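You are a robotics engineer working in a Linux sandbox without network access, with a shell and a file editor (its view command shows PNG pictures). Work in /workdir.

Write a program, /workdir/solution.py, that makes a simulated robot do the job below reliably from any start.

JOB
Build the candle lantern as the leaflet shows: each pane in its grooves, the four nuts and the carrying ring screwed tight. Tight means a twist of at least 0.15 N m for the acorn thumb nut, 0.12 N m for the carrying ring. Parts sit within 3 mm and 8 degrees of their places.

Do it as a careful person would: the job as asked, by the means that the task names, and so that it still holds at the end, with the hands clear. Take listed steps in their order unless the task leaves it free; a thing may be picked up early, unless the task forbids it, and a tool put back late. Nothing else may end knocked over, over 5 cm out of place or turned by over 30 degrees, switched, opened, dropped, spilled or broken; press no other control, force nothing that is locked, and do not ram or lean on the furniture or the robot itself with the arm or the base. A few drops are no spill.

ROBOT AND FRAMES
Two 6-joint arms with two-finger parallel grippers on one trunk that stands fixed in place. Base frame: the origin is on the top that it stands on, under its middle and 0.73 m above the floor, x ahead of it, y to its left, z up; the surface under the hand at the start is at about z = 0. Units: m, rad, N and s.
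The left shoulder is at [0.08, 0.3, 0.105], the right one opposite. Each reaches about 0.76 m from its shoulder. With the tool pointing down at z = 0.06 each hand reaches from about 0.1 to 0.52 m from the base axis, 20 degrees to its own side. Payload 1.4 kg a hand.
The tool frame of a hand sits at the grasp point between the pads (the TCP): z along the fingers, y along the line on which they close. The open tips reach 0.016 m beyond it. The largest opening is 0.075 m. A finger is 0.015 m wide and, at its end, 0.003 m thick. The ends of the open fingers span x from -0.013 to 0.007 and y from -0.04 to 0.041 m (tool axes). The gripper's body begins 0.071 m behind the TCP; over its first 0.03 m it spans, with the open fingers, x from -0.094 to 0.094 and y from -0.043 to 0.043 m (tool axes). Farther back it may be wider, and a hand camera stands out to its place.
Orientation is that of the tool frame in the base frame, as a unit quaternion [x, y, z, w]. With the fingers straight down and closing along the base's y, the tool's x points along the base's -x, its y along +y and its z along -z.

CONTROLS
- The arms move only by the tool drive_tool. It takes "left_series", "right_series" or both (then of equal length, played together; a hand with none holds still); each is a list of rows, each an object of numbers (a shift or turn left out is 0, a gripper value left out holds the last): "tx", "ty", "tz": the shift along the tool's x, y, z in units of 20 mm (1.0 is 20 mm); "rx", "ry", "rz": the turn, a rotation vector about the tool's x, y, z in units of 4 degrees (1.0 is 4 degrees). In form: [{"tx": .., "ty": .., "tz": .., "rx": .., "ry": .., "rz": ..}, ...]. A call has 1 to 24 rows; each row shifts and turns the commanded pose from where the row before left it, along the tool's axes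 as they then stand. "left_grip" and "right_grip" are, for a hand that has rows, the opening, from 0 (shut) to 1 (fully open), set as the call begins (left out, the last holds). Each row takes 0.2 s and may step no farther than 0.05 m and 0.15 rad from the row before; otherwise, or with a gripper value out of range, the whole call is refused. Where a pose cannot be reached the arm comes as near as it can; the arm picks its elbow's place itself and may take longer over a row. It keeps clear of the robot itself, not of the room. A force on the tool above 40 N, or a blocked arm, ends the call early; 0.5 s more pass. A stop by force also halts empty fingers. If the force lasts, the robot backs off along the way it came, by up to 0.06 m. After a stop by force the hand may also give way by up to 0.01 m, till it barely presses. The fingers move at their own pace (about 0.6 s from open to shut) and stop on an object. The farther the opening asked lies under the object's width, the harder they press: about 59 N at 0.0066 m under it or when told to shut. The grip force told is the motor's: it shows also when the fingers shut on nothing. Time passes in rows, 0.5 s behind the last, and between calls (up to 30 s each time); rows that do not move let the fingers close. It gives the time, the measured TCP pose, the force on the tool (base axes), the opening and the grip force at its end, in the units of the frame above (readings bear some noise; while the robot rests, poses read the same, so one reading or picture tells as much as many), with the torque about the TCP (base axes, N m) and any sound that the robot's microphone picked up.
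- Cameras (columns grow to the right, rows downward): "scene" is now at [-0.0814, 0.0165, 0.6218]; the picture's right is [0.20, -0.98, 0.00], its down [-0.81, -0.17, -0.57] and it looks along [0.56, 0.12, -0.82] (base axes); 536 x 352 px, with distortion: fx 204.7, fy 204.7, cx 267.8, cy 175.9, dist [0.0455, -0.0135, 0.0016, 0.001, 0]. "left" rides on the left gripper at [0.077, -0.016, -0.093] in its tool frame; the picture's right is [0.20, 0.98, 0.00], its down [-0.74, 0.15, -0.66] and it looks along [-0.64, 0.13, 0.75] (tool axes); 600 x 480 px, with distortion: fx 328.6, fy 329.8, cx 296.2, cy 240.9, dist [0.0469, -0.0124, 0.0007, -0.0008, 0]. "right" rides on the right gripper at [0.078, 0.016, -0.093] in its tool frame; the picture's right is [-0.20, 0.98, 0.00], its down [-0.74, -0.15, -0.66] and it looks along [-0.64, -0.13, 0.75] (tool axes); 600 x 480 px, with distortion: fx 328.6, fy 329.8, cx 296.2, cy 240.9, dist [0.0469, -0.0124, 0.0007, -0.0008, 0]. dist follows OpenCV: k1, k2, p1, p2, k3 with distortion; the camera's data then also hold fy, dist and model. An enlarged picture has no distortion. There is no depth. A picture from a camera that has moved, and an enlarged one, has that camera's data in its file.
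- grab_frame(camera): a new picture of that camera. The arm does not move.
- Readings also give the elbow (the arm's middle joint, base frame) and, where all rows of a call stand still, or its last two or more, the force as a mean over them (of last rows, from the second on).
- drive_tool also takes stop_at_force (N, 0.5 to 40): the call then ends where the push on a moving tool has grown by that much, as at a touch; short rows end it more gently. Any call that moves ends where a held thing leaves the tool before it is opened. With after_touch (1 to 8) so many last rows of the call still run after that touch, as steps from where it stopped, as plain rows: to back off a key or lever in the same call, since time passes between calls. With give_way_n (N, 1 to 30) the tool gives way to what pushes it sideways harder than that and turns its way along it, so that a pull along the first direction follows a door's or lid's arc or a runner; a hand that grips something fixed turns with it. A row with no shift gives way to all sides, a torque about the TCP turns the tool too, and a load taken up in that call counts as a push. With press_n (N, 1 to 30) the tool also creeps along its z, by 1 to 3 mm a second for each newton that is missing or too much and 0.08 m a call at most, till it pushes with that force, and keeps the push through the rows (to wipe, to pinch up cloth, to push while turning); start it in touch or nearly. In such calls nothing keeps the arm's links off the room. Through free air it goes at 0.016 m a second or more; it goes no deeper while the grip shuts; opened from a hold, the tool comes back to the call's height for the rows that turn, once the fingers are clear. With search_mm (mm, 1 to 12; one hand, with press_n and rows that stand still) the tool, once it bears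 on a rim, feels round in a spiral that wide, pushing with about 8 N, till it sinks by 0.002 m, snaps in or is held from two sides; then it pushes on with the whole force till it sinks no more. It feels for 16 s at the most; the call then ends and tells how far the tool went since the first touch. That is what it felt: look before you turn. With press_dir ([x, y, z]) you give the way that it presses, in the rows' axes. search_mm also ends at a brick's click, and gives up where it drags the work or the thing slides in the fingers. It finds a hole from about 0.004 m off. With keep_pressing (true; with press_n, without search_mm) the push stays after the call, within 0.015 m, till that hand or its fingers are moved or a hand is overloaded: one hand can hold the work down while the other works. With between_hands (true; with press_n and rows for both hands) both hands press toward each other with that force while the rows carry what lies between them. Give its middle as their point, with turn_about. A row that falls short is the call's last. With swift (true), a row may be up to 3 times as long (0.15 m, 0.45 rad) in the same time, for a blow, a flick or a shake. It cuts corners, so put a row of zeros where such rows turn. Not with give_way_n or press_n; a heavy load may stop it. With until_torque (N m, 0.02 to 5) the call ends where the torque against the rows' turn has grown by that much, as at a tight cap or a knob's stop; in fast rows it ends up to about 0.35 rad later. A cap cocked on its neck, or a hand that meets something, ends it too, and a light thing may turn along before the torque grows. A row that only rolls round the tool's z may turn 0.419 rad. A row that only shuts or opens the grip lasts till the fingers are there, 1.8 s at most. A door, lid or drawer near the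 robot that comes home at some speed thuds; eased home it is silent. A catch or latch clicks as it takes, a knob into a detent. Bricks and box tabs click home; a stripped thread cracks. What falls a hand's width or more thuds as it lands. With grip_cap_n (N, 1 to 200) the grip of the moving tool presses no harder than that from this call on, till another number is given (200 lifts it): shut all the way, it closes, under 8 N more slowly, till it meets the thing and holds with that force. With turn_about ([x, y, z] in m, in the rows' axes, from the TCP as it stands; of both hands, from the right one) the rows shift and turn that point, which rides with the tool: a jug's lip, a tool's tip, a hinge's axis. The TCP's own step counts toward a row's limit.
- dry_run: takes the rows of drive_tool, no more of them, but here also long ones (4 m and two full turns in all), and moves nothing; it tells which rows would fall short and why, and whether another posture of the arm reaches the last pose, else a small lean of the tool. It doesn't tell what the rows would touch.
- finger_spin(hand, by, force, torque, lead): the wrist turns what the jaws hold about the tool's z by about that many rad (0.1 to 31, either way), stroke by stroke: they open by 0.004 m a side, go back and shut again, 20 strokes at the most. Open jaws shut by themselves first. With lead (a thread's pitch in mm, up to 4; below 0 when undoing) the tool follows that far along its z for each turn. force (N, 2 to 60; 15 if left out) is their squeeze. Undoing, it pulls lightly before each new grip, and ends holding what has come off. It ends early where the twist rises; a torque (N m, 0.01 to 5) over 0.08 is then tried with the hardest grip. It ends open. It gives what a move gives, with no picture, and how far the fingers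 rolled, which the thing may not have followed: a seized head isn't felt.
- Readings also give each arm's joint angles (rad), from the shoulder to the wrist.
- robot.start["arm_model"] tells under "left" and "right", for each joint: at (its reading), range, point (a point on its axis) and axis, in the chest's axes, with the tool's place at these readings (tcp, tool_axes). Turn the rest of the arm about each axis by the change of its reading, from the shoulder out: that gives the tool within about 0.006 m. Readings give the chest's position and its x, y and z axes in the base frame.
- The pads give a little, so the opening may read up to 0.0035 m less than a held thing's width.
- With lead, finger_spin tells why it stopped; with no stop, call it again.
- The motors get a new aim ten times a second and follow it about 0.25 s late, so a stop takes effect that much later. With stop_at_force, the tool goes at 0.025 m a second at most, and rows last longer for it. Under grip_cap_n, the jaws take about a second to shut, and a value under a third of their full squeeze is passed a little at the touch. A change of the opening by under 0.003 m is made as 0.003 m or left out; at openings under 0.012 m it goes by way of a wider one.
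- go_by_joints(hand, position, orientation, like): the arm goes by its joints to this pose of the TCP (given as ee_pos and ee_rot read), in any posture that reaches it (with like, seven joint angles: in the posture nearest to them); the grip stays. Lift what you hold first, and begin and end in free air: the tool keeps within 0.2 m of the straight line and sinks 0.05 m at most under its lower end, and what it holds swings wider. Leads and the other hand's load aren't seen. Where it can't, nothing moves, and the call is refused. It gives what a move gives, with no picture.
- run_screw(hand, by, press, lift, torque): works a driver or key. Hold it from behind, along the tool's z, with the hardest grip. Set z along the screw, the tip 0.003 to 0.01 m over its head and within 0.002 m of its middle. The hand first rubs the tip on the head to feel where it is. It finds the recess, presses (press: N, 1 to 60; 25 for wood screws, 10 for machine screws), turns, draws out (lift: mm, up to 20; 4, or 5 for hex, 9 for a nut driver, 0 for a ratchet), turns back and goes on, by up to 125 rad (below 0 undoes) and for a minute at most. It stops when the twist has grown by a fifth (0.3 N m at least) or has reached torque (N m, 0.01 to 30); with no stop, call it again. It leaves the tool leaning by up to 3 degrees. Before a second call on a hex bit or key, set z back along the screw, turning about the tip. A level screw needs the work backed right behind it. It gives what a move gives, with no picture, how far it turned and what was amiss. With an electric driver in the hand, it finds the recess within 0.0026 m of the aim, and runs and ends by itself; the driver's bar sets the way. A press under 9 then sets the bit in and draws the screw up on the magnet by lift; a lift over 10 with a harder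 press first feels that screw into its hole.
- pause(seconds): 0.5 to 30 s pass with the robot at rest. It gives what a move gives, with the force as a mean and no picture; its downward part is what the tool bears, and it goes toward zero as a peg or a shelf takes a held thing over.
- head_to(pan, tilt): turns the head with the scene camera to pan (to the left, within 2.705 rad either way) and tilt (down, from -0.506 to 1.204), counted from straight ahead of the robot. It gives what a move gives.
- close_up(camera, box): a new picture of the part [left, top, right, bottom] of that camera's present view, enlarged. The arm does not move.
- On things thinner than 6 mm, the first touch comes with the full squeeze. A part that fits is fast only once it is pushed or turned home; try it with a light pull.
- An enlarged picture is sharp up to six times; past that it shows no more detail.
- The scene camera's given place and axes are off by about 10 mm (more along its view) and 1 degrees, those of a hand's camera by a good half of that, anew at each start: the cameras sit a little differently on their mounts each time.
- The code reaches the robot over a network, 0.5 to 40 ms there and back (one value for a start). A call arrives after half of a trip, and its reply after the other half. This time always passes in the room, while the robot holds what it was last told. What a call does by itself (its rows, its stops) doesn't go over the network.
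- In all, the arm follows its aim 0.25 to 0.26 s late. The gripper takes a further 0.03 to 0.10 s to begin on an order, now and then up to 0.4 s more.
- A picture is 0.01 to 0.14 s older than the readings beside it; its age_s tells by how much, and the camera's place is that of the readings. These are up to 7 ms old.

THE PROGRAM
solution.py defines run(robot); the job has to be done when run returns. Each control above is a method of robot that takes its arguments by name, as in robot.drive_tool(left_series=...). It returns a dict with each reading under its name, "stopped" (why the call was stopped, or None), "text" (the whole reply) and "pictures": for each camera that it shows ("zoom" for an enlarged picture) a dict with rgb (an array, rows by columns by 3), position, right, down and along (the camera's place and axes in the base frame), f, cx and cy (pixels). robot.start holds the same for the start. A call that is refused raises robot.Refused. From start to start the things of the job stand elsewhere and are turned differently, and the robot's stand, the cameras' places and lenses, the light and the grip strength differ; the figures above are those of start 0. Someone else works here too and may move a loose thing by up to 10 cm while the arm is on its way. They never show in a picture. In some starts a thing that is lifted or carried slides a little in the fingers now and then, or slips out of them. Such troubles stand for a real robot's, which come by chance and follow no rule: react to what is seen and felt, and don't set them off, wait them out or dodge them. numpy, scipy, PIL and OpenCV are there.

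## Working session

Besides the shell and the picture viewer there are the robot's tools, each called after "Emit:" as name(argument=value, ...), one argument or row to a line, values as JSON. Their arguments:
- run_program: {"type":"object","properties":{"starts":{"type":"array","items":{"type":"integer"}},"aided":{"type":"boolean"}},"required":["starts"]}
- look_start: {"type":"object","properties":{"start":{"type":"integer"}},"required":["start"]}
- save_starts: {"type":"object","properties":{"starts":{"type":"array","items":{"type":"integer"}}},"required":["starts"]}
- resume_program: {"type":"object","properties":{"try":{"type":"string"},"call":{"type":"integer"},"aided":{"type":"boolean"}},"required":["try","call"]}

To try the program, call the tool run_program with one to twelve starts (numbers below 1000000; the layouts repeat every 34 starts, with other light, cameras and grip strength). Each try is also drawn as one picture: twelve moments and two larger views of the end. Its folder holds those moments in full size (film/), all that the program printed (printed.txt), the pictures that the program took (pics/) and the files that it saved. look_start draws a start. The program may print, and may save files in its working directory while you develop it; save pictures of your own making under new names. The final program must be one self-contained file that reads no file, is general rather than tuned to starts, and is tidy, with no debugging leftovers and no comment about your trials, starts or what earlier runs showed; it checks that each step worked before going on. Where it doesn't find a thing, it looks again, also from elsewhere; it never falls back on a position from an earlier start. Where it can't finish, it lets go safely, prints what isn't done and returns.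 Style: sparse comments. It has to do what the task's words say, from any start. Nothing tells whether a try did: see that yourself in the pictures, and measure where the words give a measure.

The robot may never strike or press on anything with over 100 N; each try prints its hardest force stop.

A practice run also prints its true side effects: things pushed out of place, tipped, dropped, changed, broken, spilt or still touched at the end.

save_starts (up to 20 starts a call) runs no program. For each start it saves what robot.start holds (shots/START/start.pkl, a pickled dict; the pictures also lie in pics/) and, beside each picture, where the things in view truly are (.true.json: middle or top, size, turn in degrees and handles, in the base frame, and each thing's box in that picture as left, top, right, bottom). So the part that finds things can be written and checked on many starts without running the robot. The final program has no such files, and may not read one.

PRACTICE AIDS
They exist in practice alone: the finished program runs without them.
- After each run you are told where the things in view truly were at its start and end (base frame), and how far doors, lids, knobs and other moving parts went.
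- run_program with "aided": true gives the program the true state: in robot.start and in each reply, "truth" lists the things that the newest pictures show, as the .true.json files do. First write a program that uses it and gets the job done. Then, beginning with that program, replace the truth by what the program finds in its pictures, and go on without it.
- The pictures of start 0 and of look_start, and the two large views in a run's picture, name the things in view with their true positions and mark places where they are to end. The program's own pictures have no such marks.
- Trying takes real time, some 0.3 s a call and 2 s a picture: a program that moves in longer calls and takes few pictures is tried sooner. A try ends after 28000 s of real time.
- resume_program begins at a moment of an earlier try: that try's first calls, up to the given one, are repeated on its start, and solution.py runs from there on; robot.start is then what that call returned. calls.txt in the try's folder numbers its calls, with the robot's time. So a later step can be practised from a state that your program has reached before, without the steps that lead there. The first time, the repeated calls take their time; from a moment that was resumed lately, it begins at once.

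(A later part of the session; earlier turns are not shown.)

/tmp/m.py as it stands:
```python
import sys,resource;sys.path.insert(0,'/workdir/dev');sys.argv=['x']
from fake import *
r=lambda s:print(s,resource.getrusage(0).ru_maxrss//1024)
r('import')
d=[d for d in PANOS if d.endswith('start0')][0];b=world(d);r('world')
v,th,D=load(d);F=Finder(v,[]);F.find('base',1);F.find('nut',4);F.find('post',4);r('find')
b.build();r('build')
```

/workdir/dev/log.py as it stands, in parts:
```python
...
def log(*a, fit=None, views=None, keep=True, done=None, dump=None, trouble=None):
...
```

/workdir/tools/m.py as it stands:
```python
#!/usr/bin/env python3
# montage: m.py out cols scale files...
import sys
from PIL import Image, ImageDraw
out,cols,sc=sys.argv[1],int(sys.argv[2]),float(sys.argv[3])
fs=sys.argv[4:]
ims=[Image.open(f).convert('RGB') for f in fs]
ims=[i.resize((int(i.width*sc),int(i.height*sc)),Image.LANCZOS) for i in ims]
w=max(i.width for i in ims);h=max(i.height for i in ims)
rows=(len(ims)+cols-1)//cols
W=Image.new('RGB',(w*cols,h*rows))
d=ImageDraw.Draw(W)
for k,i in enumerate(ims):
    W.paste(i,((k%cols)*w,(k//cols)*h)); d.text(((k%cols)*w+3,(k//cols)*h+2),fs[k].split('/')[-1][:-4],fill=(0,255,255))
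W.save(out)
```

View /tmp/m.png

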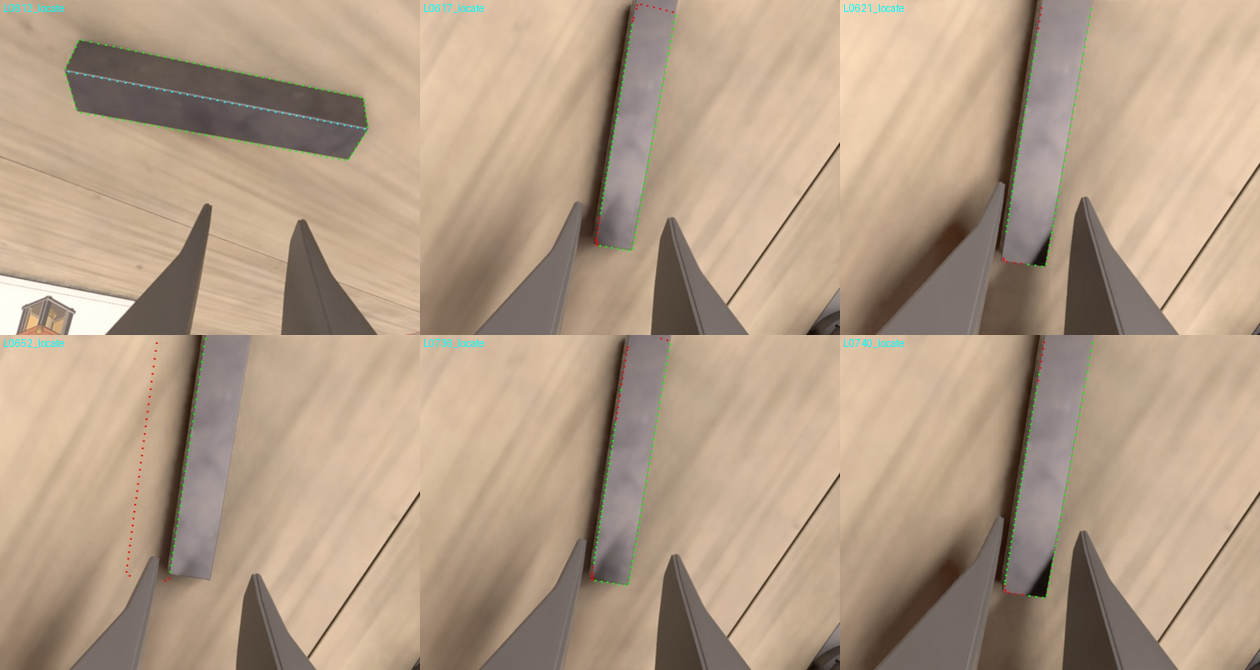

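```bash
cd /workdir; cat src/30_vision.py
```

```text
# ------------------------------------------------------------------ vision

# Which way brightness and warmth change when leaving a material for the background.
CONTRAST = np.zeros((10, 3))
CONTRAST[DARK] = 1, 0, 0
CONTRAST[[BRASS, COPPER, AMBER]] = 0, -1, 0
CONTRAST[[STEEL, SILVER]] = 0, 1, 0


class View:
    """A picture and the frame of the camera that took it."""

    def __init__(self, picture, frame):
        self.frame, self.rgb = frame, picture["rgb"]
        self.size = np.array(self.rgb.shape[1::-1])
        self.f = np.array([picture["f"], picture.get("fy", picture["f"])])
        self.centre = np.array([picture["cx"], picture["cy"]])
        self.dist = np.array(picture.get("dist", np.zeros(5)), float)
        self.told = shift(*picture["position"])
        axes = np.column_stack([picture[k] for k in ("right", "down", "along")])
        self.told[:3, :3] = Rotation.from_matrix(axes).as_matrix()

    def tones(self):
        r, g, b = np.moveaxis(cv2.GaussianBlur(self.rgb.astype(np.float32) ** 2, (0, 0), 0.7), 2, 0)
        return np.dstack([(r + g + b) / 3, r - b, (r + b) / 2 - g])

    def bright(self):
        return np.percentile(self.tones[::8, ::8, 0], 80)

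    def pixel(self, local):
        p = local[..., :2] / np.maximum(local[..., 2:], 1e-3)
        k1, k2, p1, p2, _ = self.dist
        x, y = p[..., 0], p[..., 1]
        r2 = np.minimum(x * x + y * y, 3)
        scale = 1 + k1 * r2 + k2 * r2 * r2
        return np.stack([x * scale + 2 * p1 * x * y + p2 * (r2 + 2 * x * x),
                         y * scale + 2 * p2 * x * y + p1 * (r2 + 2 * y * y)], -1) * self.f + self.centre

    def project(self, points):
        return self.pixel(apply(inv(self.frame.pose), points))

    def inside(self, uv, border=3):
        return np.all((uv > border) & (uv < self.size - 1 - border), -1)

    def on_level(self, uv, z):
        """Where the rays through these pixels meet the height z."""
        matrix = np.array([[self.f[0], 0, self.centre[0]], [0, self.f[1], self.centre[1]], [0, 0, 1]])
        p = cv2.undistortPoints(np.asarray(uv, float).reshape(-1, 1, 2), matrix, self.dist)[:, 0]
        T = self.frame.pose
        ray = np.c_[p, np.ones(len(p))] @ T[:3, :3].T
        return T[:3, 3] + ray * ((z - T[2, 3]) / np.minimum(ray[:, 2], -1e-3))[:, None]

    def sample(self, uv, image=None):
        image = self.tones if image is None else image
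        rows = uv.reshape(-1, uv.shape[-2], 2).astype(np.float32)
        parts = [cv2.remap(image, rows[k:k + 30000], None, cv2.INTER_LINEAR, borderMode=cv2.BORDER_REPLICATE)
                 for k in range(0, len(rows), 30000)]
        return np.concatenate(parts).reshape(uv.shape[:-1] + image.shape[2:])


class Solids:
    """The convex solids of some frames, for casting rays."""

    def __init__(self, frames, wider=(), clear=AMBER):
        planes, stuff = [np.zeros((0, MAX_PLANES, 4))], [np.zeros(0, int)]
        for f in frames:
            planes.append(f.shape.planes @ inv(f.pose) - [0, 0, 0, 0.0015 * (f in wider)])
            stuff.append(f.shape.stuff)
        self.planes, self.stuff = np.concatenate(planes).astype(np.float32), np.concatenate(stuff)
        self.planes, self.stuff = self.planes[self.stuff != clear], self.stuff[self.stuff != clear]

    def cast(self, eye, points):
        """Distance to the first solid on each ray through the points, and its material."""
        if not len(self.planes) or not len(points):
            return np.full(len(points), np.inf), np.zeros(len(points), int)
        planes = self.planes.transpose(1, 0, 2)
        height = (planes[..., :3] @ eye.astype(np.float32) + planes[..., 3])[..., None]
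        slope = planes[..., :3] @ unit(points - eye).T.astype(np.float32)
        slope[slope == 0] = 1e-9
        t = -height / slope
        enter, leave = np.where(slope < 0, t, -1).max(0), np.where(slope > 0, t, 9).min(0)
        enter = np.where((enter < leave) & (enter > 0.02), enter, np.inf)
        first = enter.min(0)
        return first, np.where(np.isfinite(first), self.stuff[enter.argmin(0)], NOTHING)


def visible_outline(body, eye, solids, margin=0.0012):
    """The body's outline rows that nothing hides, the contrast that each should show, and which may be too faint."""
    T = body.pose
    rows = body.shape.outline(apply(inv(T), eye))
    points = apply(T, rows[:, :3])
    across = unit(np.cross(rows[:, 3:6] @ T[:3, :3].T, points - eye))
    across[np.sum(across * (rows[:, 6:9] @ T[:3, :3].T), 1) < 0] *= -1
    depth, stuff = norm(points - eye), rows[:, 9].astype(int)
    inner, front = solids.cast(eye, points - 0.3 * margin * across)
    outer, behind = solids.cast(eye, points + margin * across)
    free = ((inner > depth - 0.001) | ((front == stuff) & (inner > depth - 0.03))) & (outer > depth - 0.001)
    contrast = np.where((behind == DARK)[:, None], [-1, 0, 0], CONTRAST[stuff])
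    contrast[(behind >= DARK) & ((stuff != DARK) == (behind != DARK))] = 0
    crease = (stuff == NOTHING) & (np.minimum(inner, outer) > depth - 0.012) & (front <= DARK) & (behind <= DARK)
    faint = crease | ((behind == DARK) & (stuff == DARK) & (outer > depth + 0.015))
    keep = crease | (free & (stuff != NOTHING) & ((behind != stuff) | faint))
    contrast[crease] = 0
    return rows[keep], contrast[keep], faint[keep]


class Trace:
    """The outline of one body in one view, and where the picture shows it."""

    def __init__(self, view, body, solids):
        self.view, self.body = view, body
        self.rows, self.contrast, self.faint = visible_outline(body, view.frame.pose[:3, 3], solids)
        self.project()
        keep = view.inside(self.uv, 4) & (self.depth > 0.03)
        self.rows, self.contrast, self.faint = self.rows[keep], self.contrast[keep], self.faint[keep]
        self.project()

    def project(self):
        view, T = self.view, self.body.pose
        self.points = apply(T, self.rows[:, :3])
        camera = view.frame.pose
        local = apply(inv(camera), self.points)
        R = camera[:3, :3].T @ T[:3, :3]
        self.uv, self.depth = view.pixel(local), local[:, 2]
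        self.along = unit(view.pixel(local + 1e-4 * self.rows[:, 3:6] @ R.T) - self.uv)
        self.across = self.along[:, ::-1] * [-1, 1]
        outward = view.pixel(local + 1e-4 * self.rows[:, 6:9] @ R.T) - self.uv
        self.across *= np.where(np.sum(self.across * outward, 1) < 0, -1, 1)[:, None]
        n = self.across * view.f / np.maximum(local[:, 2:], 1e-3)
        self.slope = np.c_[n, -np.sum(n * local[:, :2], 1) / np.maximum(self.depth, 1e-3)] @ camera[:3, :3].T
        self.sigma = np.hypot(0.4, 0.12 * MM * norm(self.slope))

    def jacobian(self, frames):
        """Pixels across the outline for each twist of each frame."""
        blocks = []
        for f in frames:
            T = f.pose
            a = self.slope @ T[:3, :3] * (self.body.under(f) - self.view.frame.under(f))
            blocks.append(np.c_[a, np.cross(apply(inv(T), self.points), a)])
        return np.hstack(blocks)

    def strength(self, offsets, one_edge=False):
        """Edge strength from 0 to 1 at these evenly spaced offsets across the outline."""
        step = offsets[..., 1:2] - offsets[..., :1]
        reach = np.maximum(0.9, step)[..., None] * self.across[:, None]
        uv = self.uv[:, None] + offsets[..., None] * self.across[:, None]
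        side = (1 + self.sigma)[:, None, None] * self.along[:, None]
        outer, inner = (sum(self.view.sample(uv + k * side + r) for k in (-1, 0, 1)) / 3 for r in (reach, -reach))
        change, mean = outer - inner, (outer + inner) / 2
        if one_edge:
            mean = mean.mean(1, keepdims=True)
        level = mean[..., :1] + 900
        change[..., 1:] = 70 / level * (change[..., 1:] - change[..., :1] * mean[..., 1:] / level)
        change[..., :1] *= 8 / level ** 0.75
        size = norm(change) * np.where(np.sum(change * self.contrast[:, None], 2) < 0, 0.2, 1)
        return size ** 2 / (size ** 2 + 14 ** 2), size

    def likeness(self, offsets):
        """Edge strength, with less credit where a dark part would look pale."""
        within = self.view.sample(self.uv[:, None] + (offsets[:, None] - 3) * self.across[:, None])[..., 0]
        pale = ramp(within / self.view.bright, 0.35, 0.7) * (self.rows[:, 9:] == DARK)
        return (1 - 0.4 * pale) * self.strength(np.tile(offsets, (len(self.uv), 1)))[0]

    def match(self, middle, width):
        """Finds the nearest strong edge within width sigmas of the middle."""
        t = np.linspace(-1, 1, 2 * int(2.5 * width) + 3)
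        offsets = np.reshape(middle, (-1, 1)) + (width + 1) * self.sigma[:, None] * t
        sure, size = self.strength(offsets, one_edge=True)
        peak = (size[:, 1:-1] >= size[:, :-2]) & (size[:, 1:-1] > size[:, 2:])
        k = np.argmax(peak * size[:, 1:-1] * np.exp(-1.2 * t[1:-1] ** 2), 1)
        i = np.arange(len(k))
        a, b, c = (size[i, k + j] for j in range(3))
        fine = np.clip(0.5 * (a - c) / np.minimum(a - 2 * b + c, -1e-6), -0.5, 0.5)
        offset = offsets[i, k + 1] + fine * (offsets[:, 1] - offsets[:, 0])
        self.found = self.uv + offset[:, None] * self.across
        self.sure = sure[i, k + 1] * peak[i, k]

    def miss(self):
        return np.sum((self.found - self.uv) * self.across, 1) / self.sigma

    def weight(self, width):
        share = min(1, 30 / max(1, self.sure.sum()))
        return share * self.sure / (1 + (self.miss() / width) ** 2) ** 2

    def agreement(self):
        return (self.sure > 0.3) & (abs(self.miss()) < 2.5)


def rough_offsets(traces, frames, scales, rng):
    """Searches the uncertain poses for the one whose outline lies best on the picture's edges."""
    J = np.vstack([t.jacobian(frames) for t in traces]) @ scales
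    U, S, _ = np.linalg.svd(J, full_matrices=False)
    modes = (U * S)[:, :6]
    reach = min(3 * np.percentile(norm(modes), 80) + 3, 150)
    offsets = np.linspace(-reach, reach, int(min(2 * reach, 100)) + 1)
    step = offsets[1] - offsets[0]
    table = np.vstack([t.likeness(offsets) for t in traces]).astype(np.float32)
    table -= 0.7 * cv2.blur(table, (15, 1))
    leverage = np.cumsum(np.sum(U[:, :6] ** 2 * np.minimum(1, abs(modes).max(0)), 1))
    use = np.searchsorted(leverage, (np.arange(160) + 0.5) / 160 * leverage[-1])
    best, scale = np.zeros((1, modes.shape[1])), 1.1
    for count, keep in ((900, 10), (60, 6), (70, 4), (70, 2), (90, 1)):
        x = (best[:, None] + scale * rng.normal(size=(len(best), count, modes.shape[1]))).reshape(-1, modes.shape[1])
        x = np.r_[best, x]
        blur = max(0.6, 0.2 * scale * np.median(norm(modes)) / step)
        smooth = np.pad(cv2.GaussianBlur(table[use], (0, 1), blur), ((0, 0), (1, 1)))
        index = np.clip(np.rint((x @ modes[use].T + reach) / step) + 1, 0, len(offsets) + 1).astype(int)
        score = smooth[np.arange(len(use)), index].mean(1)
        score -= 0.012 * abs(score.max()) * np.sum(x * x, 1)
        best, scale = x[np.argsort(-score)[:keep]], scale * 0.42
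    return np.split(modes @ best[0], np.cumsum([len(t.uv) for t in traces])[:-1])


class Fit:
    """Moves the free frames so that the bodies' outlines match the views.

    groups: lists of bodies that are searched for together; free: {frame: its standard deviations or twists};
    searches: how widely to search in each try, as long as the match is poor.
    """

    def __init__(self, views, groups, free, others=(), searches=(1, 1, 2.5, 0.5, 1.5, 0.5)):
        self.frames = list(free)
        self.scales = block_diag(*(s if s.ndim > 1 else np.diag(s) for s in free.values()))
        self.before = [f.T for f in self.frames]
        self.x, self.traces = np.zeros(len(self.scales)), []
        results = []
        for k, scale in enumerate(searches):
            if k % 2 == 0:
                self.move(0 * self.x)
            self.descend(views, groups, others, scale, np.random.default_rng(k))
            qualities = [self.quality(*g) for g in groups]
            results.append((np.mean(qualities) - 0.002 * self.x @ self.x, self.x, self.traces, self.covariance))
            if min(qualities) > 0.84:
                break
        _, x, self.traces, self.covariance = max(results, key=lambda result: result[0])
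        self.move(x)

    def descend(self, views, groups, others, scale, rng):
        bodies = [b for g in groups for b in g]
        blockers = [f for f in others if f not in bodies]
        for round_, width in enumerate((4, 4, 3, 2.5, 2.5)):
            if round_ in (0, 2):
                solids = Solids(bodies + blockers, blockers)
                self.traces = [t for t in (Trace(v, b, solids) for v in views for b in bodies) if len(t.uv) > 3]
            middles = {}
            for view, group in itertools.product(views, groups) if round_ == 0 else ():
                some = [t for t in self.traces if t.view is view and t.body in group]
                if sum(len(t.uv) for t in some) > 12:
                    middles.update(zip(some, rough_offsets(some, self.frames, scale * self.scales, rng)))
            for t in self.traces:
                t.match(middles.get(t, 0), width)
            for tolerance in (30, 8, 3) if middles else (width, 2):
                self.solve(tolerance)

    def solve(self, tolerance):
        A, b = np.eye(len(self.x)), -self.x
        for t in self.traces:
            J = t.jacobian(self.frames) @ self.scales / t.sigma[:, None]
            weighted = J.T * t.weight(tolerance)
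            A, b = A + weighted @ J, b + weighted @ t.miss()
        self.covariance = self.scales @ np.linalg.inv(A) @ self.scales.T
        self.move(self.x + np.linalg.solve(A, b))

    def move(self, x):
        self.x = x
        for f, T, twist in zip(self.frames, self.before, (self.scales @ x).reshape(-1, 6)):
            f.T = T @ from_twist(twist)
        for t in self.traces:
            t.project()

    def undo(self, *frames):
        for f, T in zip(self.frames, self.before):
            if f in frames or not frames:
                f.T = T

    def quality(self, *bodies, view=None):
        """The share of the expected outline that the pictures show."""
        some = [t for t in self.traces if t.body in bodies and view in (None, t.view)]
        return sum(t.agreement().sum() for t in some) / (sum((t.agreement() | ~t.faint).sum() for t in some) + 4)

    def doubt(self, body, other, point):
        """The level direction in which a point of the body is least certain relative to the other, and by how much."""
        blocks = []
        for f in self.frames:
            a = f.pose[:2, :3] * (body.under(f) - other.under(f))
            blocks.append(np.c_[a, np.cross(apply(inv(f.pose), point), a)])
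        values, vectors = np.linalg.eigh(np.hstack(blocks) @ self.covariance @ np.hstack(blocks).T)
        return np.sqrt(values[1]), np.r_[vectors[:, 1], 0]

    def information(self, view, *bodies):
        """What the view tells about the pose of its camera relative to the bodies."""
        A = np.zeros((6, 6))
        for t in self.traces:
            if t.view is view and t.body in bodies:
                J = t.jacobian([view.frame]) / t.sigma[:, None]
                A += J.T * t.weight(2) @ J
        return A
```

```bash
cd /workdir; sed -n 1,135p src/20_shapes.py
```

```text
# ------------------------------------------------------------------ shapes

NOTHING, DARK, BRASS, COPPER, STEEL, SILVER, WAX, AMBER, WOOD, PAPER = range(10)
MAX_PLANES = 14
FAR = 0.025

ROD_AT, ROD_TOP, FLOOR, RIM = 0.052, 0.157, 0.018, 0.022
POST_HALF, POST_LENGTH = 0.01, 0.125
PANE_HALF, PANE_HEIGHT = 0.0465, 0.123
ROOF_PLATE, ROOF_CAP, STUD_TOP = 0.003, 0.061, 0.073
CUP_FLOOR, CUP_TOP, PEG_TOP, CANDLE_HEIGHT = 0.02, 0.036, 0.028, 0.064
HOOP_AT, HOOP_RADIUS, HOOP_HALF = 0.036, 0.021, 0.0045
EAVES = FLOOR + POST_LENGTH
SEAT_HEIGHT = {"nut": EAVES + ROOF_PLATE, "ring": EAVES + ROOF_CAP}
SLOTS = [shift(0, y, 0.006) for y in (-0.063, -0.021, 0.021, 0.063)]
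CORNERS = turn(Z, degrees(0, 270, 90)) @ shift(-ROD_AT, -ROD_AT)
SIDES = turn(Z, degrees(0, 270, 90)) @ shift(0, -ROD_AT)


class Shape:
    """Convex solids, the edges that can form their outline, and surface points."""

    def __init__(self, spacing=0.004, creased=False):
        self.spacing, self.creased = spacing, creased
        self.edges = np.zeros((0, 13))
        self.cones = []
        self.planes = np.zeros((0, MAX_PLANES, 4))
        self.stuff = np.zeros(0, int)
        self.hulls = []
        self.cloud = np.zeros((0, 3))

    def solid(self, corners, stuff, outline=True, cloud=True):
        corners = np.asarray(corners, float)
        hull = ConvexHull(corners)
        planes = hull.equations[np.unique(hull.equations.round(5) + 0.0, axis=0, return_index=True)[1]]
        self.planes = np.r_[self.planes, [planes[np.arange(MAX_PLANES) % len(planes)]]]
        self.stuff = np.r_[self.stuff, stuff]
        self.hulls.append(corners)
        for i, j in zip(*np.nonzero(hull.neighbors > np.arange(len(hull.simplices))[:, None])):
            n1, n2 = hull.equations[i, :3], hull.equations[hull.neighbors[i, j], :3]
            if outline and n1 @ n2 < 0.999:
                self.line(*corners[np.delete(hull.simplices[i], j)], n1, n2, stuff)
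        for a, b, c in corners[hull.simplices] if cloud else ():
            a, b, c = min(((a, b, c), (b, c, a), (c, a, b)), key=lambda p: -norm(p[1] - p[2]))
            s, t = grid(*(np.linspace(0, 1, int(norm(p - a) / 0.011) + 2) for p in (b, c)))
            self.cloud = np.r_[self.cloud, (a + np.outer(s, b - a) + np.outer(t, c - a))[s + t < 1.001]]
        self.cloud = np.unique(self.cloud.round(4), axis=0)
        return self

    def box(self, xs, ys, zs, stuff, **options):
        return self.solid(list(itertools.product(xs, ys, zs)), stuff, **options)

    def line(self, a, b, n1, n2, stuff):
        count = max(2, int(norm(b - a) / self.spacing))
        t = (np.arange(count) + 0.5) / count
        rest = np.tile(np.r_[unit(b - a), n1, n2, stuff], (count, 1))
        self.edges = np.r_[self.edges, np.c_[a + np.outer(t, b - a), rest]]

    def lathe(self, profile, stuff, T=np.eye(4), outline=True, hollow=False):
        """A turned body; the profile is (radius, height) in mm, with the material on its left."""
        p = np.array(profile, float) * MM
        step = np.diff(p, axis=0)
        normal = unit(np.c_[step[:, 1], -step[:, 0]])

        def circle(r, z, count):
            a = 2 * PI * np.arange(count) / count
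            return np.c_[r * np.cos(a), r * np.sin(a), np.full(count, z)]

        for (r0, z0), (r1, z1), n in zip(p, p[1:], normal):
            if z1 > z0 and not hollow:
                self.solid(apply(T, np.r_[circle(r0, z0, 12), circle(r1, z1, 12)]), stuff, False, False)
            if z1 > z0 and outline:
                self.cones.append((T, r0, z0, r1, z1, n, stuff))
            for t in np.linspace(0, 1, int(np.hypot(r1 - r0, z1 - z0) / 0.008) + 2)[1:]:
                r = r0 + t * (r1 - r0)
                self.cloud = np.r_[self.cloud, apply(T, circle(r, z0 + t * (z1 - z0), int(r * 700) + 3))]
        for (r, z), n1, n2 in zip(p[1:], normal, normal[1:]):
            if outline and n1[0] * n2[1] - n1[1] * n2[0] > 0:
                count = max(12, int(2 * PI * r / self.spacing))
                parts = [np.cross([0, 0, 1], circle(1, 0, count)), circle(*n1, count), circle(*n2, count)]
                rows = [apply(T, circle(r, z, count))] + [v @ T[:3, :3].T for v in parts] + [np.full(count, stuff)]
                self.edges = np.r_[self.edges, np.column_stack(rows)]
        return self

    def outline(self, eye):
        """Rows of point, tangent, outward direction and material (none for a crease), as seen from the eye."""
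        e = self.edges
        facing = np.array([np.sum(unit(eye - e[:, :3]) * e[:, k:k + 3], 1) for k in (6, 9)])
        crease = self.creased & (facing > 0.1).all(0)
        rows = [np.c_[e[:, :6], e[:, 6:9] + e[:, 9:12], e[:, 12] * ~crease][crease | (facing.prod(0) < 0)]]
        for T, r0, z0, r1, z1, n, stuff in self.cones:
            x, y, z = T[:3, :3].T @ (eye - T[:3, 3])
            cosine = (n[0] * r0 + n[1] * (z0 - z)) / (n[0] * np.hypot(x, y) + 1e-9)
            count = int(np.hypot(r1 - r0, z1 - z0) / self.spacing + 0.6)
            if abs(cosine) < 1 and count:
                t = np.tile((np.arange(count) + 0.5) / count, 2)
                a = np.arctan2(y, x) + np.repeat([-1, 1], count) * np.arccos(cosine)
                r, c, s, one = r0 + t * (r1 - r0), np.cos(a), np.sin(a), np.ones(2 * count)
                along = unit(np.c_[(r1 - r0) * c, (r1 - r0) * s, (z1 - z0) * one])
                out = np.c_[n[0] * c, n[0] * s, n[1] * one]
                point = apply(T, np.c_[r * c, r * s, z0 + t * (z1 - z0)])
                rows.append(np.c_[point, along @ T[:3, :3].T, out @ T[:3, :3].T, stuff * one])
        return np.vstack(rows)

    def corners(self):
        points = np.vstack(self.hulls)
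        return points[ConvexHull(points).vertices]

    def core(self):
        """The middle of the largest solid of the main material."""
        main = [hull for hull, stuff in zip(self.hulls, self.stuff) if stuff == self.stuff[0]]
        return max(main, key=lambda hull: ConvexHull(hull).volume).mean(0)

    def field(self):
        low, high = self.corners.min(0) - FAR - 0.003, self.corners.max(0) + FAR + 0.003
        cell = (np.prod(high - low) / 4e5) ** (1 / 3)
        x, y, z = np.meshgrid(*(np.arange(a, b + cell, cell, np.float32) for a, b in zip(low, high)),
                              indexing="ij", sparse=True)
        values = FAR
        for planes in self.planes.astype(np.float32):
            heights = (a * x + b * y + (c * z + d) for a, b, c, d in np.unique(planes, axis=0))
            values = np.minimum(values, functools.reduce(np.maximum, heights))
        return low, cell, values.astype(np.float16)

    def distance(self, points):
        low, cell, values = self.field
        index = np.clip(np.rint((points - low) / cell).astype(np.int32), 0, np.array(values.shape, np.int32) - 1)
        return values[index[..., 0], index[..., 1], index[..., 2]].astype(float)

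    def nearest(self, poses, points):
        """For each pose of the shape, its distance from the points, up to FAR."""
        centre = (self.corners.min(0) + self.corners.max(0)) / 2
```

```bash
cd /workdir; R=runs/043_start36; python3 tools/m.py /tmp/m.png 2 1.0 $R/L0680_locate.jpg $R/L0708_locate.jpg; grep -n "post" src/20_shapes.py; grep -n variety src/*.py
```

```text
161:def post_shape(grooved):
240:    "post": post_shape(False),
241:    "grooved post": post_shape(True),
src/60_bench.py:86:        self.variety = 0
src/70_handle.py:139:            choices.append(Choice(arm, ease * (1 - self.variety * self.rng.random(ease.shape) * (ease > 0.4)), poses))
src/80_job.py:98:            self.variety = 0.5 * bool(attempt)
```

View /tmp/m.png

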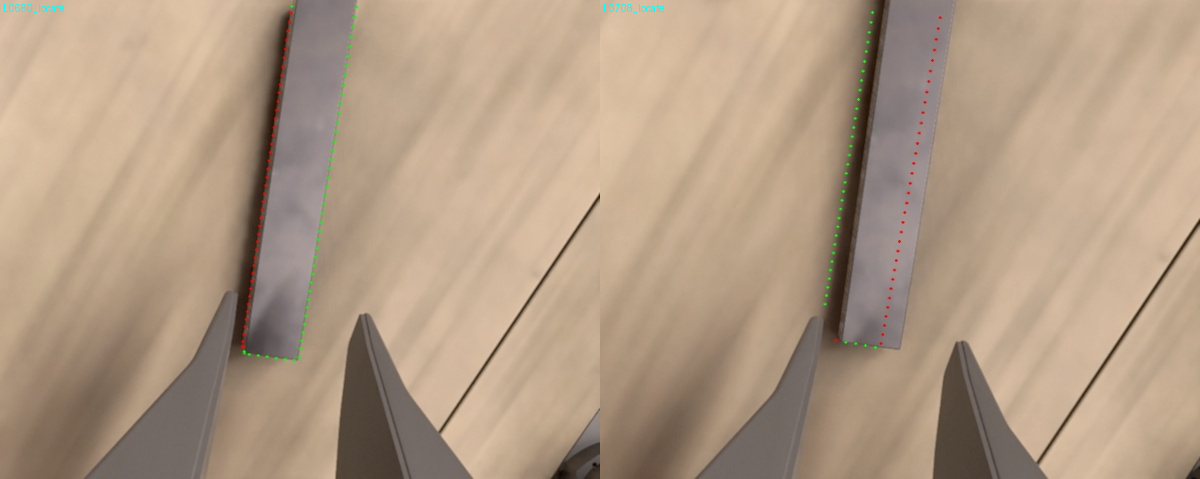

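```bash
cd /workdir; cat > tools/lg.sh <<'E'
#!/bin/bash
# run from to
awk -v a=$2 -v b=$3 '{ if ($0 ~ /^\[/) {c=$2; sub("c","",c)} if (c+0>=a && c+0<=b) print }' /workdir/runs/$1/log.txt | cut -c1-${4:-200}
E
chmod +x tools/lg.sh; cat runs/043_start43/printed.txt; tools/lg.sh 043_start43 1300 1380 | head -40;  cat runs/043_start40/printed.txt; cat runs/043_start42/printed.txt
```

```text
TROUBLE the nut was let go on purpose 74
TROUBLE the socket was let go on purpose 117
TROUBLE the pane was let go on purpose 590
TROUBLE the ring is not in its seat 1329
TROUBLE no ring is to be seen 1365
TROUBLE no ring is to be seen 1402
TROUBLE no ring is to be seen 1436
TROUBLE no arm can bring the ring to its place 1457
TROUBLE no arm can bring the ring to its place 1471
TROUBLE no arm can bring the ring to its place 1483
TROUBLE no arm can bring the ring to its place 1495
Stopped: no arm can bring the ring to its place. Not done: 1 x ring
FINISHED 1497
[1153 c1300 5248s cpu201] stroke 15 41.8 90 3.07 False -0.03 0.07 -0.5 [-0.5 -4.3  0.6]
[1154 c1304 5283s cpu202] stroke 15 8.5 90 3.32 False -0.02 0.0 -0.1 [ 0.5 -6.7 -1.4]
[1155 c1308 5317s cpu202] stroke 15 41.8 90 3.57 False 0.0 0.02 0.9 [-0.8 -5.7 -1.2]
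   !! 1312 drive_tool stopped in row 14 (right hand): the torque grew by the amount asked; the commanded pose is now the measured one []
[1156 c1312 5349s cpu202] stroke 15 8.5 85 3.8 True -0.06 -0.13 -0.2 [0.6 2.6 3.4]
[1157 c1317 5377s cpu202] stroke 59 41.3 30 3.89 False -0.1 0.63 9.0 [-0.6  3.4  6.2]
   !! 1323 drive_tool stopped in row 17 (right hand): the held thing left the tool; the commanded pose is now the measured one []
[1158 c1323 5409s cpu202] stroke 59 41.5 30 3.97 True 0.15 -0.03 8.0 [-0.6 -1.1  0.1]
[1159 c1329 5425s cpu203] sits ring 0.387 [ 2.36 -3.23  2.6  -0.23  0.31 11.29]
[1160 c1329 5425s cpu203] TROUBLE the ring is not in its seat
[1161 c1332 5431s cpu204] sits ring 0.39 [ 0.64 -2.03 -2.03 -0.69 -0.16  1.58]
[1162 c1341 5444s cpu205] base False 0.616 [-0.85  0.28  0.01 -0.07 -0.02 -1.86]
[1163 c1341 5449s cpu209] base True 0.631 [-0.96  0.12  0.01 -0.09  0.02 -1.87]
[1170 c1341 5453s cpu213] survey {'roof': 0, 'pane': 0, 'post': 0, 'socket': 0, 'candle': 0, 'ring': 0, 'nut': 0}
[1171 c1345 5472s cpu216] search ring [ 0.38 -0.1   0.01] []
[1172 c1347 5479s cpu217] search ring [ 0.36 -0.16  0.01] []
[1173 c1349 5488s cpu219] search ring [ 0.38 -0.02  0.01] []
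[1174 c1351 5495s cpu220] search ring [ 0.46 -0.2   0.01] []
[1175 c1353 5502s cpu221] search ring [ 0.5  -0.08  0.01] []
[1176 c1355 5509s cpu223] search ring [ 0.3  -0.16  0.01] []
[1177 c1357 5516s cpu225] search ring [ 0.22 -0.08  0.01] []
[1178 c1361 5533s cpu226] search ring [0.3  0.   0.01] []
[1187 c1363 5542s cpu228] search ring [ 0.12 -0.28  0.01] []
[1188 c1365 5547s cpu229] search ring [ 0.42 -0.36  0.01] []
[1189 c1365 5547s cpu229] TROUBLE no ring is to be seen
[1190 c1375 5566s cpu230] base False 0.619 [ 0.08  0.07  0.   -0.06 -0.03 -0.01]
[1191 c1375 5571s cpu235] base True 0.648 [ 0.16  1.34 -0.06  0.11 -0.09 -0.06]
[1198 c1375 5576s cpu239] survey {'roof': 0, 'pane': 0, 'post': 0, 'socket': 0, 'candle': 0, 'ring': 0, 'nut': 0}
[1199 c1379 5594s cpu241] search ring [ 0.38 -0.08  0.01] []
TROUBLE the post is not where it was 300
TROUBLE the nut was let go on purpose 955
TROUBLE no arm can bring the nut to its place 968
TROUBLE no arm can bring the nut to its place 979
TROUBLE no arm can bring the nut to its place 990
TROUBLE no arm can bring the nut to its place 1002
TROUBLE no arm can bring the nut to its place 1013
TROUBLE no arm can bring the nut to its place 1024
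TROUBLE no arm can bring the nut to its place 1036
Stopped: no arm can bring the nut to its place. Not done: 1 x nut, 1 x ring
FINISHED 1155
TROUBLE the candle was let go on purpose 100
TROUBLE the pane was let go on purpose 468
TROUBLE the nut is not where it was 925
TROUBLE the nut was let go on purpose 948
TROUBLE no arm can bring the nut to its place 1105
TROUBLE no arm can bring the nut to its place 1117
TROUBLE no arm can bring the nut to its place 1130
TROUBLE no arm can bring the nut to its place 1142
TROUBLE no arm can bring the nut to its place 1154
TROUBLE no arm can bring the nut to its place 1166
TROUBLE no arm can bring the nut to its place 1178
TROUBLE no arm can bring the nut to its place 1190
Stopped: no arm can bring the nut to its place. Not done: 1 x nut, 1 x ring
FINISHED 1317
```

```bash
cd /workdir; R=runs/043_start43; ls $R/L11[56]*; python3 tools/m.py /tmp/m.png 1 1.0 $R/L1159_sits.jpg $R/L1161_sits.jpg; tools/lg.sh 043_start43 1225 1300 | head -40
```

```text
runs/043_start43/L1159_sits.jpg
runs/043_start43/L1161_sits.jpg
[1116 c1225 4752s cpu191] inspect ring [0.87, 0.86, 0.93, 0.87, 0.87, 0.22, 0.71, 0.84] 0.352 [ 0.23  0.14 -0.08  0.03 -0.65 -0.66] [-0.01  0.71  0.26  0.11 -0.14 -0.25] [-0.2  -0.25 -0.01 -0.05  0.05
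[1117 c1227 4764s cpu195] inspect ring [0.8, 0.86, 0.93, 0.85, 0.78, 0.87, 0.22, 0.72, 0.83, 0.81] 0.353 [ 0.13  0.05 -0.03 -0.03 -0.66 -0.64] [-0.23  0.8  -0.05  0.1   0.02 -0.16] [-0.17 -0.02 -0.01 
[1118 c1227 4764s cpu195] miss [-0.95  0.51 -0.48  0.92 -0.55  0.48] [-3.3 -0.1 -3. ]
[1121 c1232 4776s cpu196] inspect ring [0.8, 0.83, 0.77, 0.92, 0.93, 0.8] 0.33 [ 0.04  0.17 -0.02 -0.02  0.45 -0.26] [ 0.17 -0.48  0.24  0.08 -0.19 -0.09] [ 0.06  0.11 -0.01 -0.   -0.01  0.19]
[1122 c1234 4783s cpu197] inspect ring [0.85, 0.83, 0.75, 0.82, 0.93, 0.89, 0.79, 0.82] 0.318 [-0.15  0.03  0.    0.27  1.    0.76] [-0.02 -0.33  0.29  0.14 -0.07  0.06] [ 0.08  0.07 -0.01 -0.03 -0.  
[1123 c1236 4794s cpu200] inspect ring [0.8, 0.0, 0.73, 0.8, 0.92, 0.93, 0.94, 0.8, 0.8, 0.8] 0.316 [-0.18  0.01  0.07 -0.24  0.83 -0.16] [-0.44 -0.87  0.05 -0.05  0.    0.08] [ 0.04  0.33  0.01  0.06
[1124 c1236 4794s cpu200] miss [ 1.39 -0.34  0.55 -1.05  0.18  0.26] [-2.8 -1.  -4.1]
[1128 c1239 4802s cpu200] peck -0.8 0.0
[1129 c1240 4805s cpu200] miss [ 0.06  1.    0.91  0.24  0.   -0.08] [1.8 1.3 2.6]
[1130 c1241 4809s cpu200] miss [ 0.47  1.78  2.51  0.68 -0.18 -0.08] [2.7 1.6 6. ]
[1131 c1244 4858s cpu200] miss [  1.18   1.5    0.4    0.91  -0.19 -59.67] [-1.7 -3.9 -0.7]
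[1132 c1248 4863s cpu201] sits ring 0.919 [ 0.45 -0.65  1.4   0.16 -0.11 -0.74]
[1133 c1248 4863s cpu201] done advance so1 ca1 po4 pa4 ro1 nu4 ri1
[1134 c1248 4863s cpu201] strokes right 45.0 115.0 55.0 0.006
[1135 c1250 4867s cpu201] locate ring 0.891 [ 0.19  0.54  0.01 -0.01 -0.03  2.18] [-0.27  0.3  -0.6  -0.12 -0.25  0.27]
[1137 c1252 4869s cpu201] locate ring 0.856 [-0.19 -0.1  -0.   -0.   -0.01  0.29] [ 0.19 -0.14  0.18 -0.02 -0.04  0.02]
[1139 c1253 4871s cpu201] near grip [-0.06 -0.13  0.7   0.15  0.5  -0.22]
[1141 c1253 4871s cpu201] at grip [-0.06 -0.13  0.7   0.15  0.5  -0.22]
[1142 c1256 4903s cpu201] stroke 15 8.7 115 0.32 False -0.06 0.08 0.9 [2.4 3.8 6. ]
[1143 c1260 4929s cpu201] stroke 15 41.8 90 0.57 False 0.05 0.04 -0.3 [1.6 2.5 4.7]
[1144 c1264 4964s cpu201] stroke 15 8.5 90 0.82 False -0.04 0.03 -0.6 [ 0.5 -5.9 -1.1]
[1145 c1268 4995s cpu201] stroke 15 41.8 90 1.07 False 0.0 0.07 0.3 [-0.3 -5.3 -1.4]
[1146 c1272 5026s cpu201] stroke 15 8.7 90 1.32 False -0.01 0.11 -0.5 [-0.3 -4.8  0.5]
[1147 c1276 5053s cpu201] stroke 15 41.8 90 1.57 False 0.01 0.08 -0.3 [-0.2 -6.  -2. ]
[1148 c1280 5088s cpu201] stroke 15 8.5 90 1.82 False -0.1 0.03 -0.9 [ 0.5 -4.5  0.1]
[1149 c1284 5118s cpu201] stroke 15 41.9 89 2.07 False -0.03 0.06 0.6 [-0.2 -3.2  0.5]
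[1150 c1288 5153s cpu201] stroke 15 8.5 91 2.32 False -0.04 0.01 -0.5 [ 1.3 -3.6  0. ]
[1151 c1292 5185s cpu201] stroke 15 41.8 90 2.57 False -0.01 -0.09 0.4 [-1.5 -0.8 -1. ]
[1152 c1296 5216s cpu201] stroke 15 8.4 90 2.82 False -0.06 0.05 0.1 [-1.5 -6.6 -0.4]
[1153 c1300 5248s cpu201] stroke 15 41.8 90 3.07 False -0.03 0.07 -0.5 [-0.5 -4.3  0.6]
```

View /tmp/m.png

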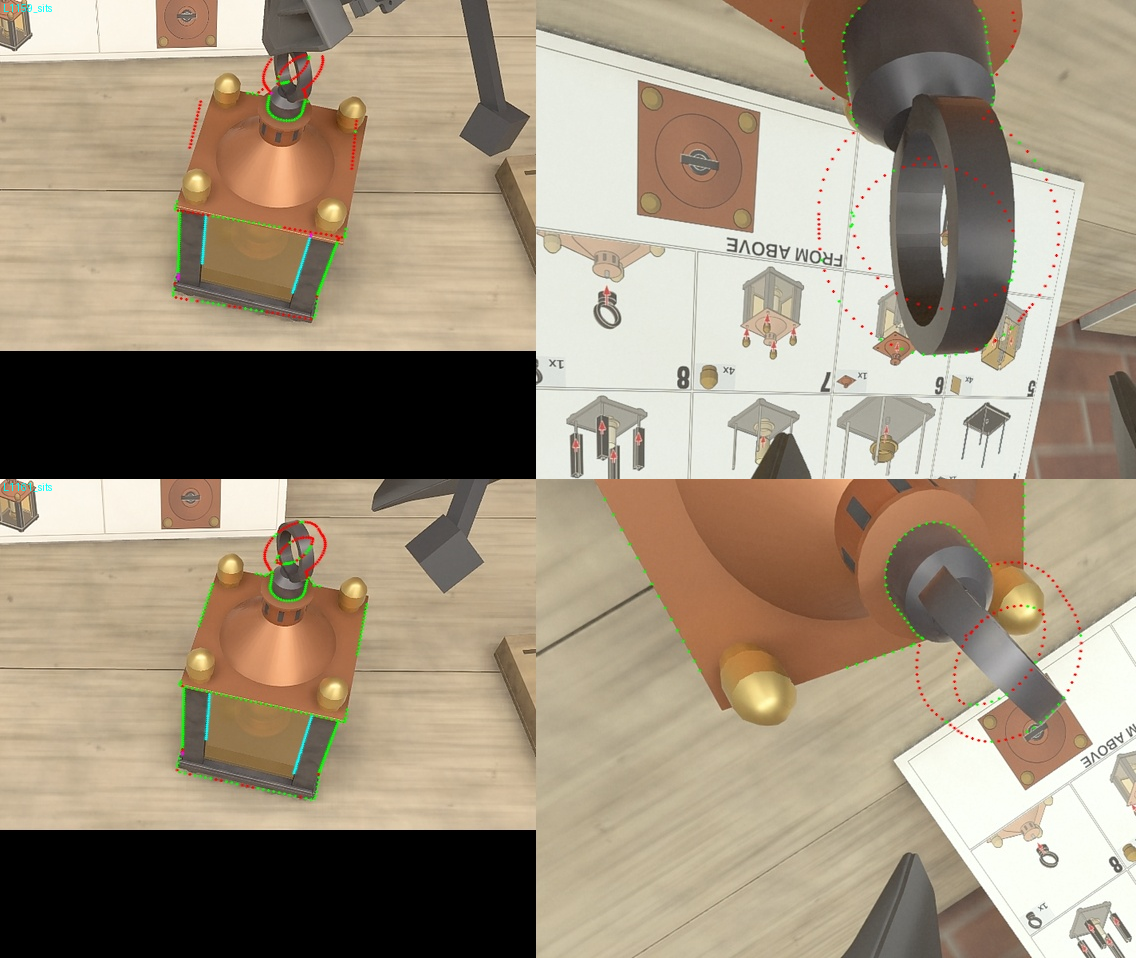

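```bash
cd /workdir; for r in runs/043_* runs/040_*; do grep -A1 -B1 -E "stroke 59" $r/log.txt | grep -E "stroke 59|left the tool" | sed -E 's/^\[[0-9]+ (c[0-9]+) [^]]*\]/\1/; s/stroke 59 //; s/drive_tool stopped in row//; s/; the commanded.*//' | awk -v r=${r#runs/} '{printf "%s | %s\n", r, $0}'; done | awk '{ if ($4+0>40 || $4+0<10 || $0 ~ /False|left/) print }' | cut -c1-120; echo; grep -h "stroke 59" runs/043_*/log.txt | awk '$7>15 && $7<35 {printf "%s/%s/%s/%s  ", $8,$10,$11,$12}'
```

```text
043_start35 | c1645 41.1 14 3.84 True 0.16 -0.14 10.3 [-1.9  3.4 -0.3]
043_start37 | c832 20.9 32 5.93 False 0.05 0.42 10.1 [-3.1 -4.6  8. ]
043_start37 | c838 20.9 32 6.02 False 0.08 0.36 8.7 [-1.7 -2.3  8. ]
043_start37 | c844 20.9 31 6.11 False 0.08 0.43 9.8 [-1.9 -1.5  7. ]
043_start37 | c850 20.9 32 6.2 False 0.09 0.4 11.8 [-2.6 -0.7  5.9]
043_start37 | c1439 41.2 33 3.9 False -0.07 0.15 0.9 [ 2.3 -3.   0.3]
043_start37 | c1445 8.7 34 3.99 False 0.01 0.11 4.1 [ 0.4 -8.3 -1.1]
043_start37 | c1451 8.7 34 4.09 False -0.01 0.66 7.0 [-10.6   8.    0.9]
043_start37 |    !! 1457  18 (left hand): the held thing left the tool
043_start37 | c1457 41.2 31 4.18 True -0.23 0.01 8.7 [-0.7  0.9  1.4]
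043_start40 | c1147 41.3 12 3.84 True 0.13 -0.18 10.6 [-2.4 -1.4 -0.4]
043_start42 | c1309 41.2 13 3.84 True 0.16 -0.13 10.3 [-3.8 -1.8 -0.4]
043_start43 | c1317 41.3 30 3.89 False -0.1 0.63 9.0 [-0.6  3.4  6.2]
043_start43 |    !! 1323  17 (right hand): the held thing left the tool
043_start43 | c1323 41.5 30 3.97 True 0.15 -0.03 8.0 [-0.6 -1.1  0.1]
043_start45 | c915 20.9 33 6.0 False -0.05 0.2 6.0 [3.5 0.2 7.5]
043_start45 | c921 20.9 31 6.09 False 0.11 0.44 15.0 [2.4 0.1 9.9]
043_start45 | c927 20.7 31 6.17 False -0.08 0.51 12.7 [ 3.1 -0.4 11.4]
043_start45 | c933 20.9 31 6.26 False -0.04 0.44 11.4 [2.8 0.2 8.6]
043_start45 | c1432 7.9 9 3.82 True -0.07 -0.1 8.6 [-3.5 -0.5 -0.2]
043_start46 | c1111 20.8 33 6.01 False 0.06 0.23 10.6 [ 1.4 -0.2  7. ]
043_start46 | c1239 8.0 16 3.84 True 0.07 -0.05 12.0 [-3.7 -1.7  0.4]
043_start48 |    !! 951  17 (left hand): the held thing left the tool
043_start48 | c1443 41.1 8 3.82 True -0.13 -0.17 9.0 [ 1.7 -0.4  5.2]
043_start49 | c1529 8.0 26 3.89 False -0.04 1.15 9.3 [-2.8  0.4  4.8]
043_start49 |    !! 1535  17 (left hand): the held thing left the tool
043_start49 | c1535 41.3 32 3.98 True 0.16 0.04 9.9 [ 1.4 -1.3  1.3]
043_start53 | c729 20.9 33 5.95 False -0.02 0.24 13.0 [ 2.  -1.5  8. ]
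043_start53 | c1243 41.3 16 3.84 True 0.08 -0.12 4.4 [-2.  -0.9  0.6]
040_start0 | c1090 20.8 41 8.67 False -0.02 0.47 [-2.   0.4  0.5]
040_start0 | c1383 8.1 18 3.84 True 0.03 -0.12 [-0.9  2.8  0.5]
040_start10 | c749 20.6 42 6.0 False 0.01 0.49 [3.6 2.2 4.3]
040_start10 | c902 21.0 41 6.41 False -0.02 0.59 [ 1.2 -0.4  1.4]
040_start10 | c1300 40.9 15 3.84 True 0.07 -0.16 [-2.  -2.1 -4.9]
040_start13 | c762 21.1 41 5.99 False -0.02 0.47 [-1.  -2.3 -2. ]
040_start18 | c1044 20.7 42 6.07 False -0.06 0.42 [-2.2 -0.5 -0.2]
040_start18 | c1353 41.2 9 3.84 True -0.02 -0.16 [-0.2  2.7 -4. ]
040_start3 | c868 20.8 43 6.06 False -0.07 0.39 [-0.8 -4.4  0.9]
040_start3 | c1222 41.3 44 3.93 False -0.19 0.04 [ 2.6 -5.7 -1.2]
040_start3 |    !! 1226  7 (left hand): the held thing left the tool
040_start3 |    !! 1234  20 (left hand): the held thing left the tool
040_start3 | c1234 41.3 41 4.2 True -0.25 -0.02 [-0.3 -0.5  0.5]
040_start3 |    !! 1246  17 (left hand): the held thing left the tool
040_start3 | c1246 41.3 33 4.45 True -0.19 0.04 [-0.9 -0.1  0.4]
040_start3 |    !! 1258  21 (left hand): the held thing left the tool
040_start3 | c1258 40.9 43 4.7 True -0.22 0.04 [ 0.8 -2.1  0.4]
040_start3 | c1270 40.6 7 4.85 True -0.12 -0.15 [-0.4  4.4  0.5]
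040_start5 | c1065 20.8 42 5.97 False -0.05 0.19 [1.2 0.6 1.4]
040_start5 | c1200 8.3 15 3.84 True -0.02 -0.12 [-0.1  4.5  0. ]
040_start7 | c802 21.0 43 5.99 False -0.02 0.22 [1.9 0.4 1.7]
040_start9 | c1311 41.3 10 3.83 True -0.14 -0.19 [-1.7 -0.6  0.1]
040_start9 | c1343 41.6 0 0.0 True -0.09 -0.24 [-4.7 -0.8 -0.2]

19/True/0.01/-0.1  29/True/0.0/-0.05  15/True/0.01/-0.17  16/True/-0.09/0.02  32/False/0.05/0.42  32/False/0.08/0.36  31/False/0.08/0.43  32/False/0.09/0.4  2/True/0.05/-0.08  31/True/0.12/-0.1  19/True/0.01/-0.06  15/True/0.03/-0.15  31/True/-0.02/0.0  19/True/0.01/-0.15  22/True/-0.03/-0.07  29/True/0.0/-0.08  20/True/0.0/-0.04  20/True/-0.04/-0.04  25/True/-0.16/-0.06  15/True/-0.06/-0.03  24/True/-0.01/-0.05  15/True/-0.01/-0.01  33/False/-0.05/0.2  31/False/0.11/0.44  31/False/-0.08/0.51  31/False/-0.04/0.44  8/True/-0.01/-0.06  18/True/-0.04/-0.11  16/True/-0.04/-0.03  24/True/-0.04/-0.07  18/True/-0.03/-0.04  18/True/-0.05/-0.04  18/True/-0.01/-0.1  33/False/0.06/0.23  1/True/0.0/-0.06  30/True/-0.04/0.06  19/True/-0.04/-0.1  19/True/0.03/-0.04  20/True/-0.05/-0.02  15/True/0.02/-0.08  16/True/0.01/-0.06  12/True/-0.01/-0.05  17/True/0.05/-0.07  33/False/-0.02/0.24  1/True/-0.07/-0.21  19/True/-0.02/-0.05  15/True/0.02/0.02  17/True/-0.06/-0.09  
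```

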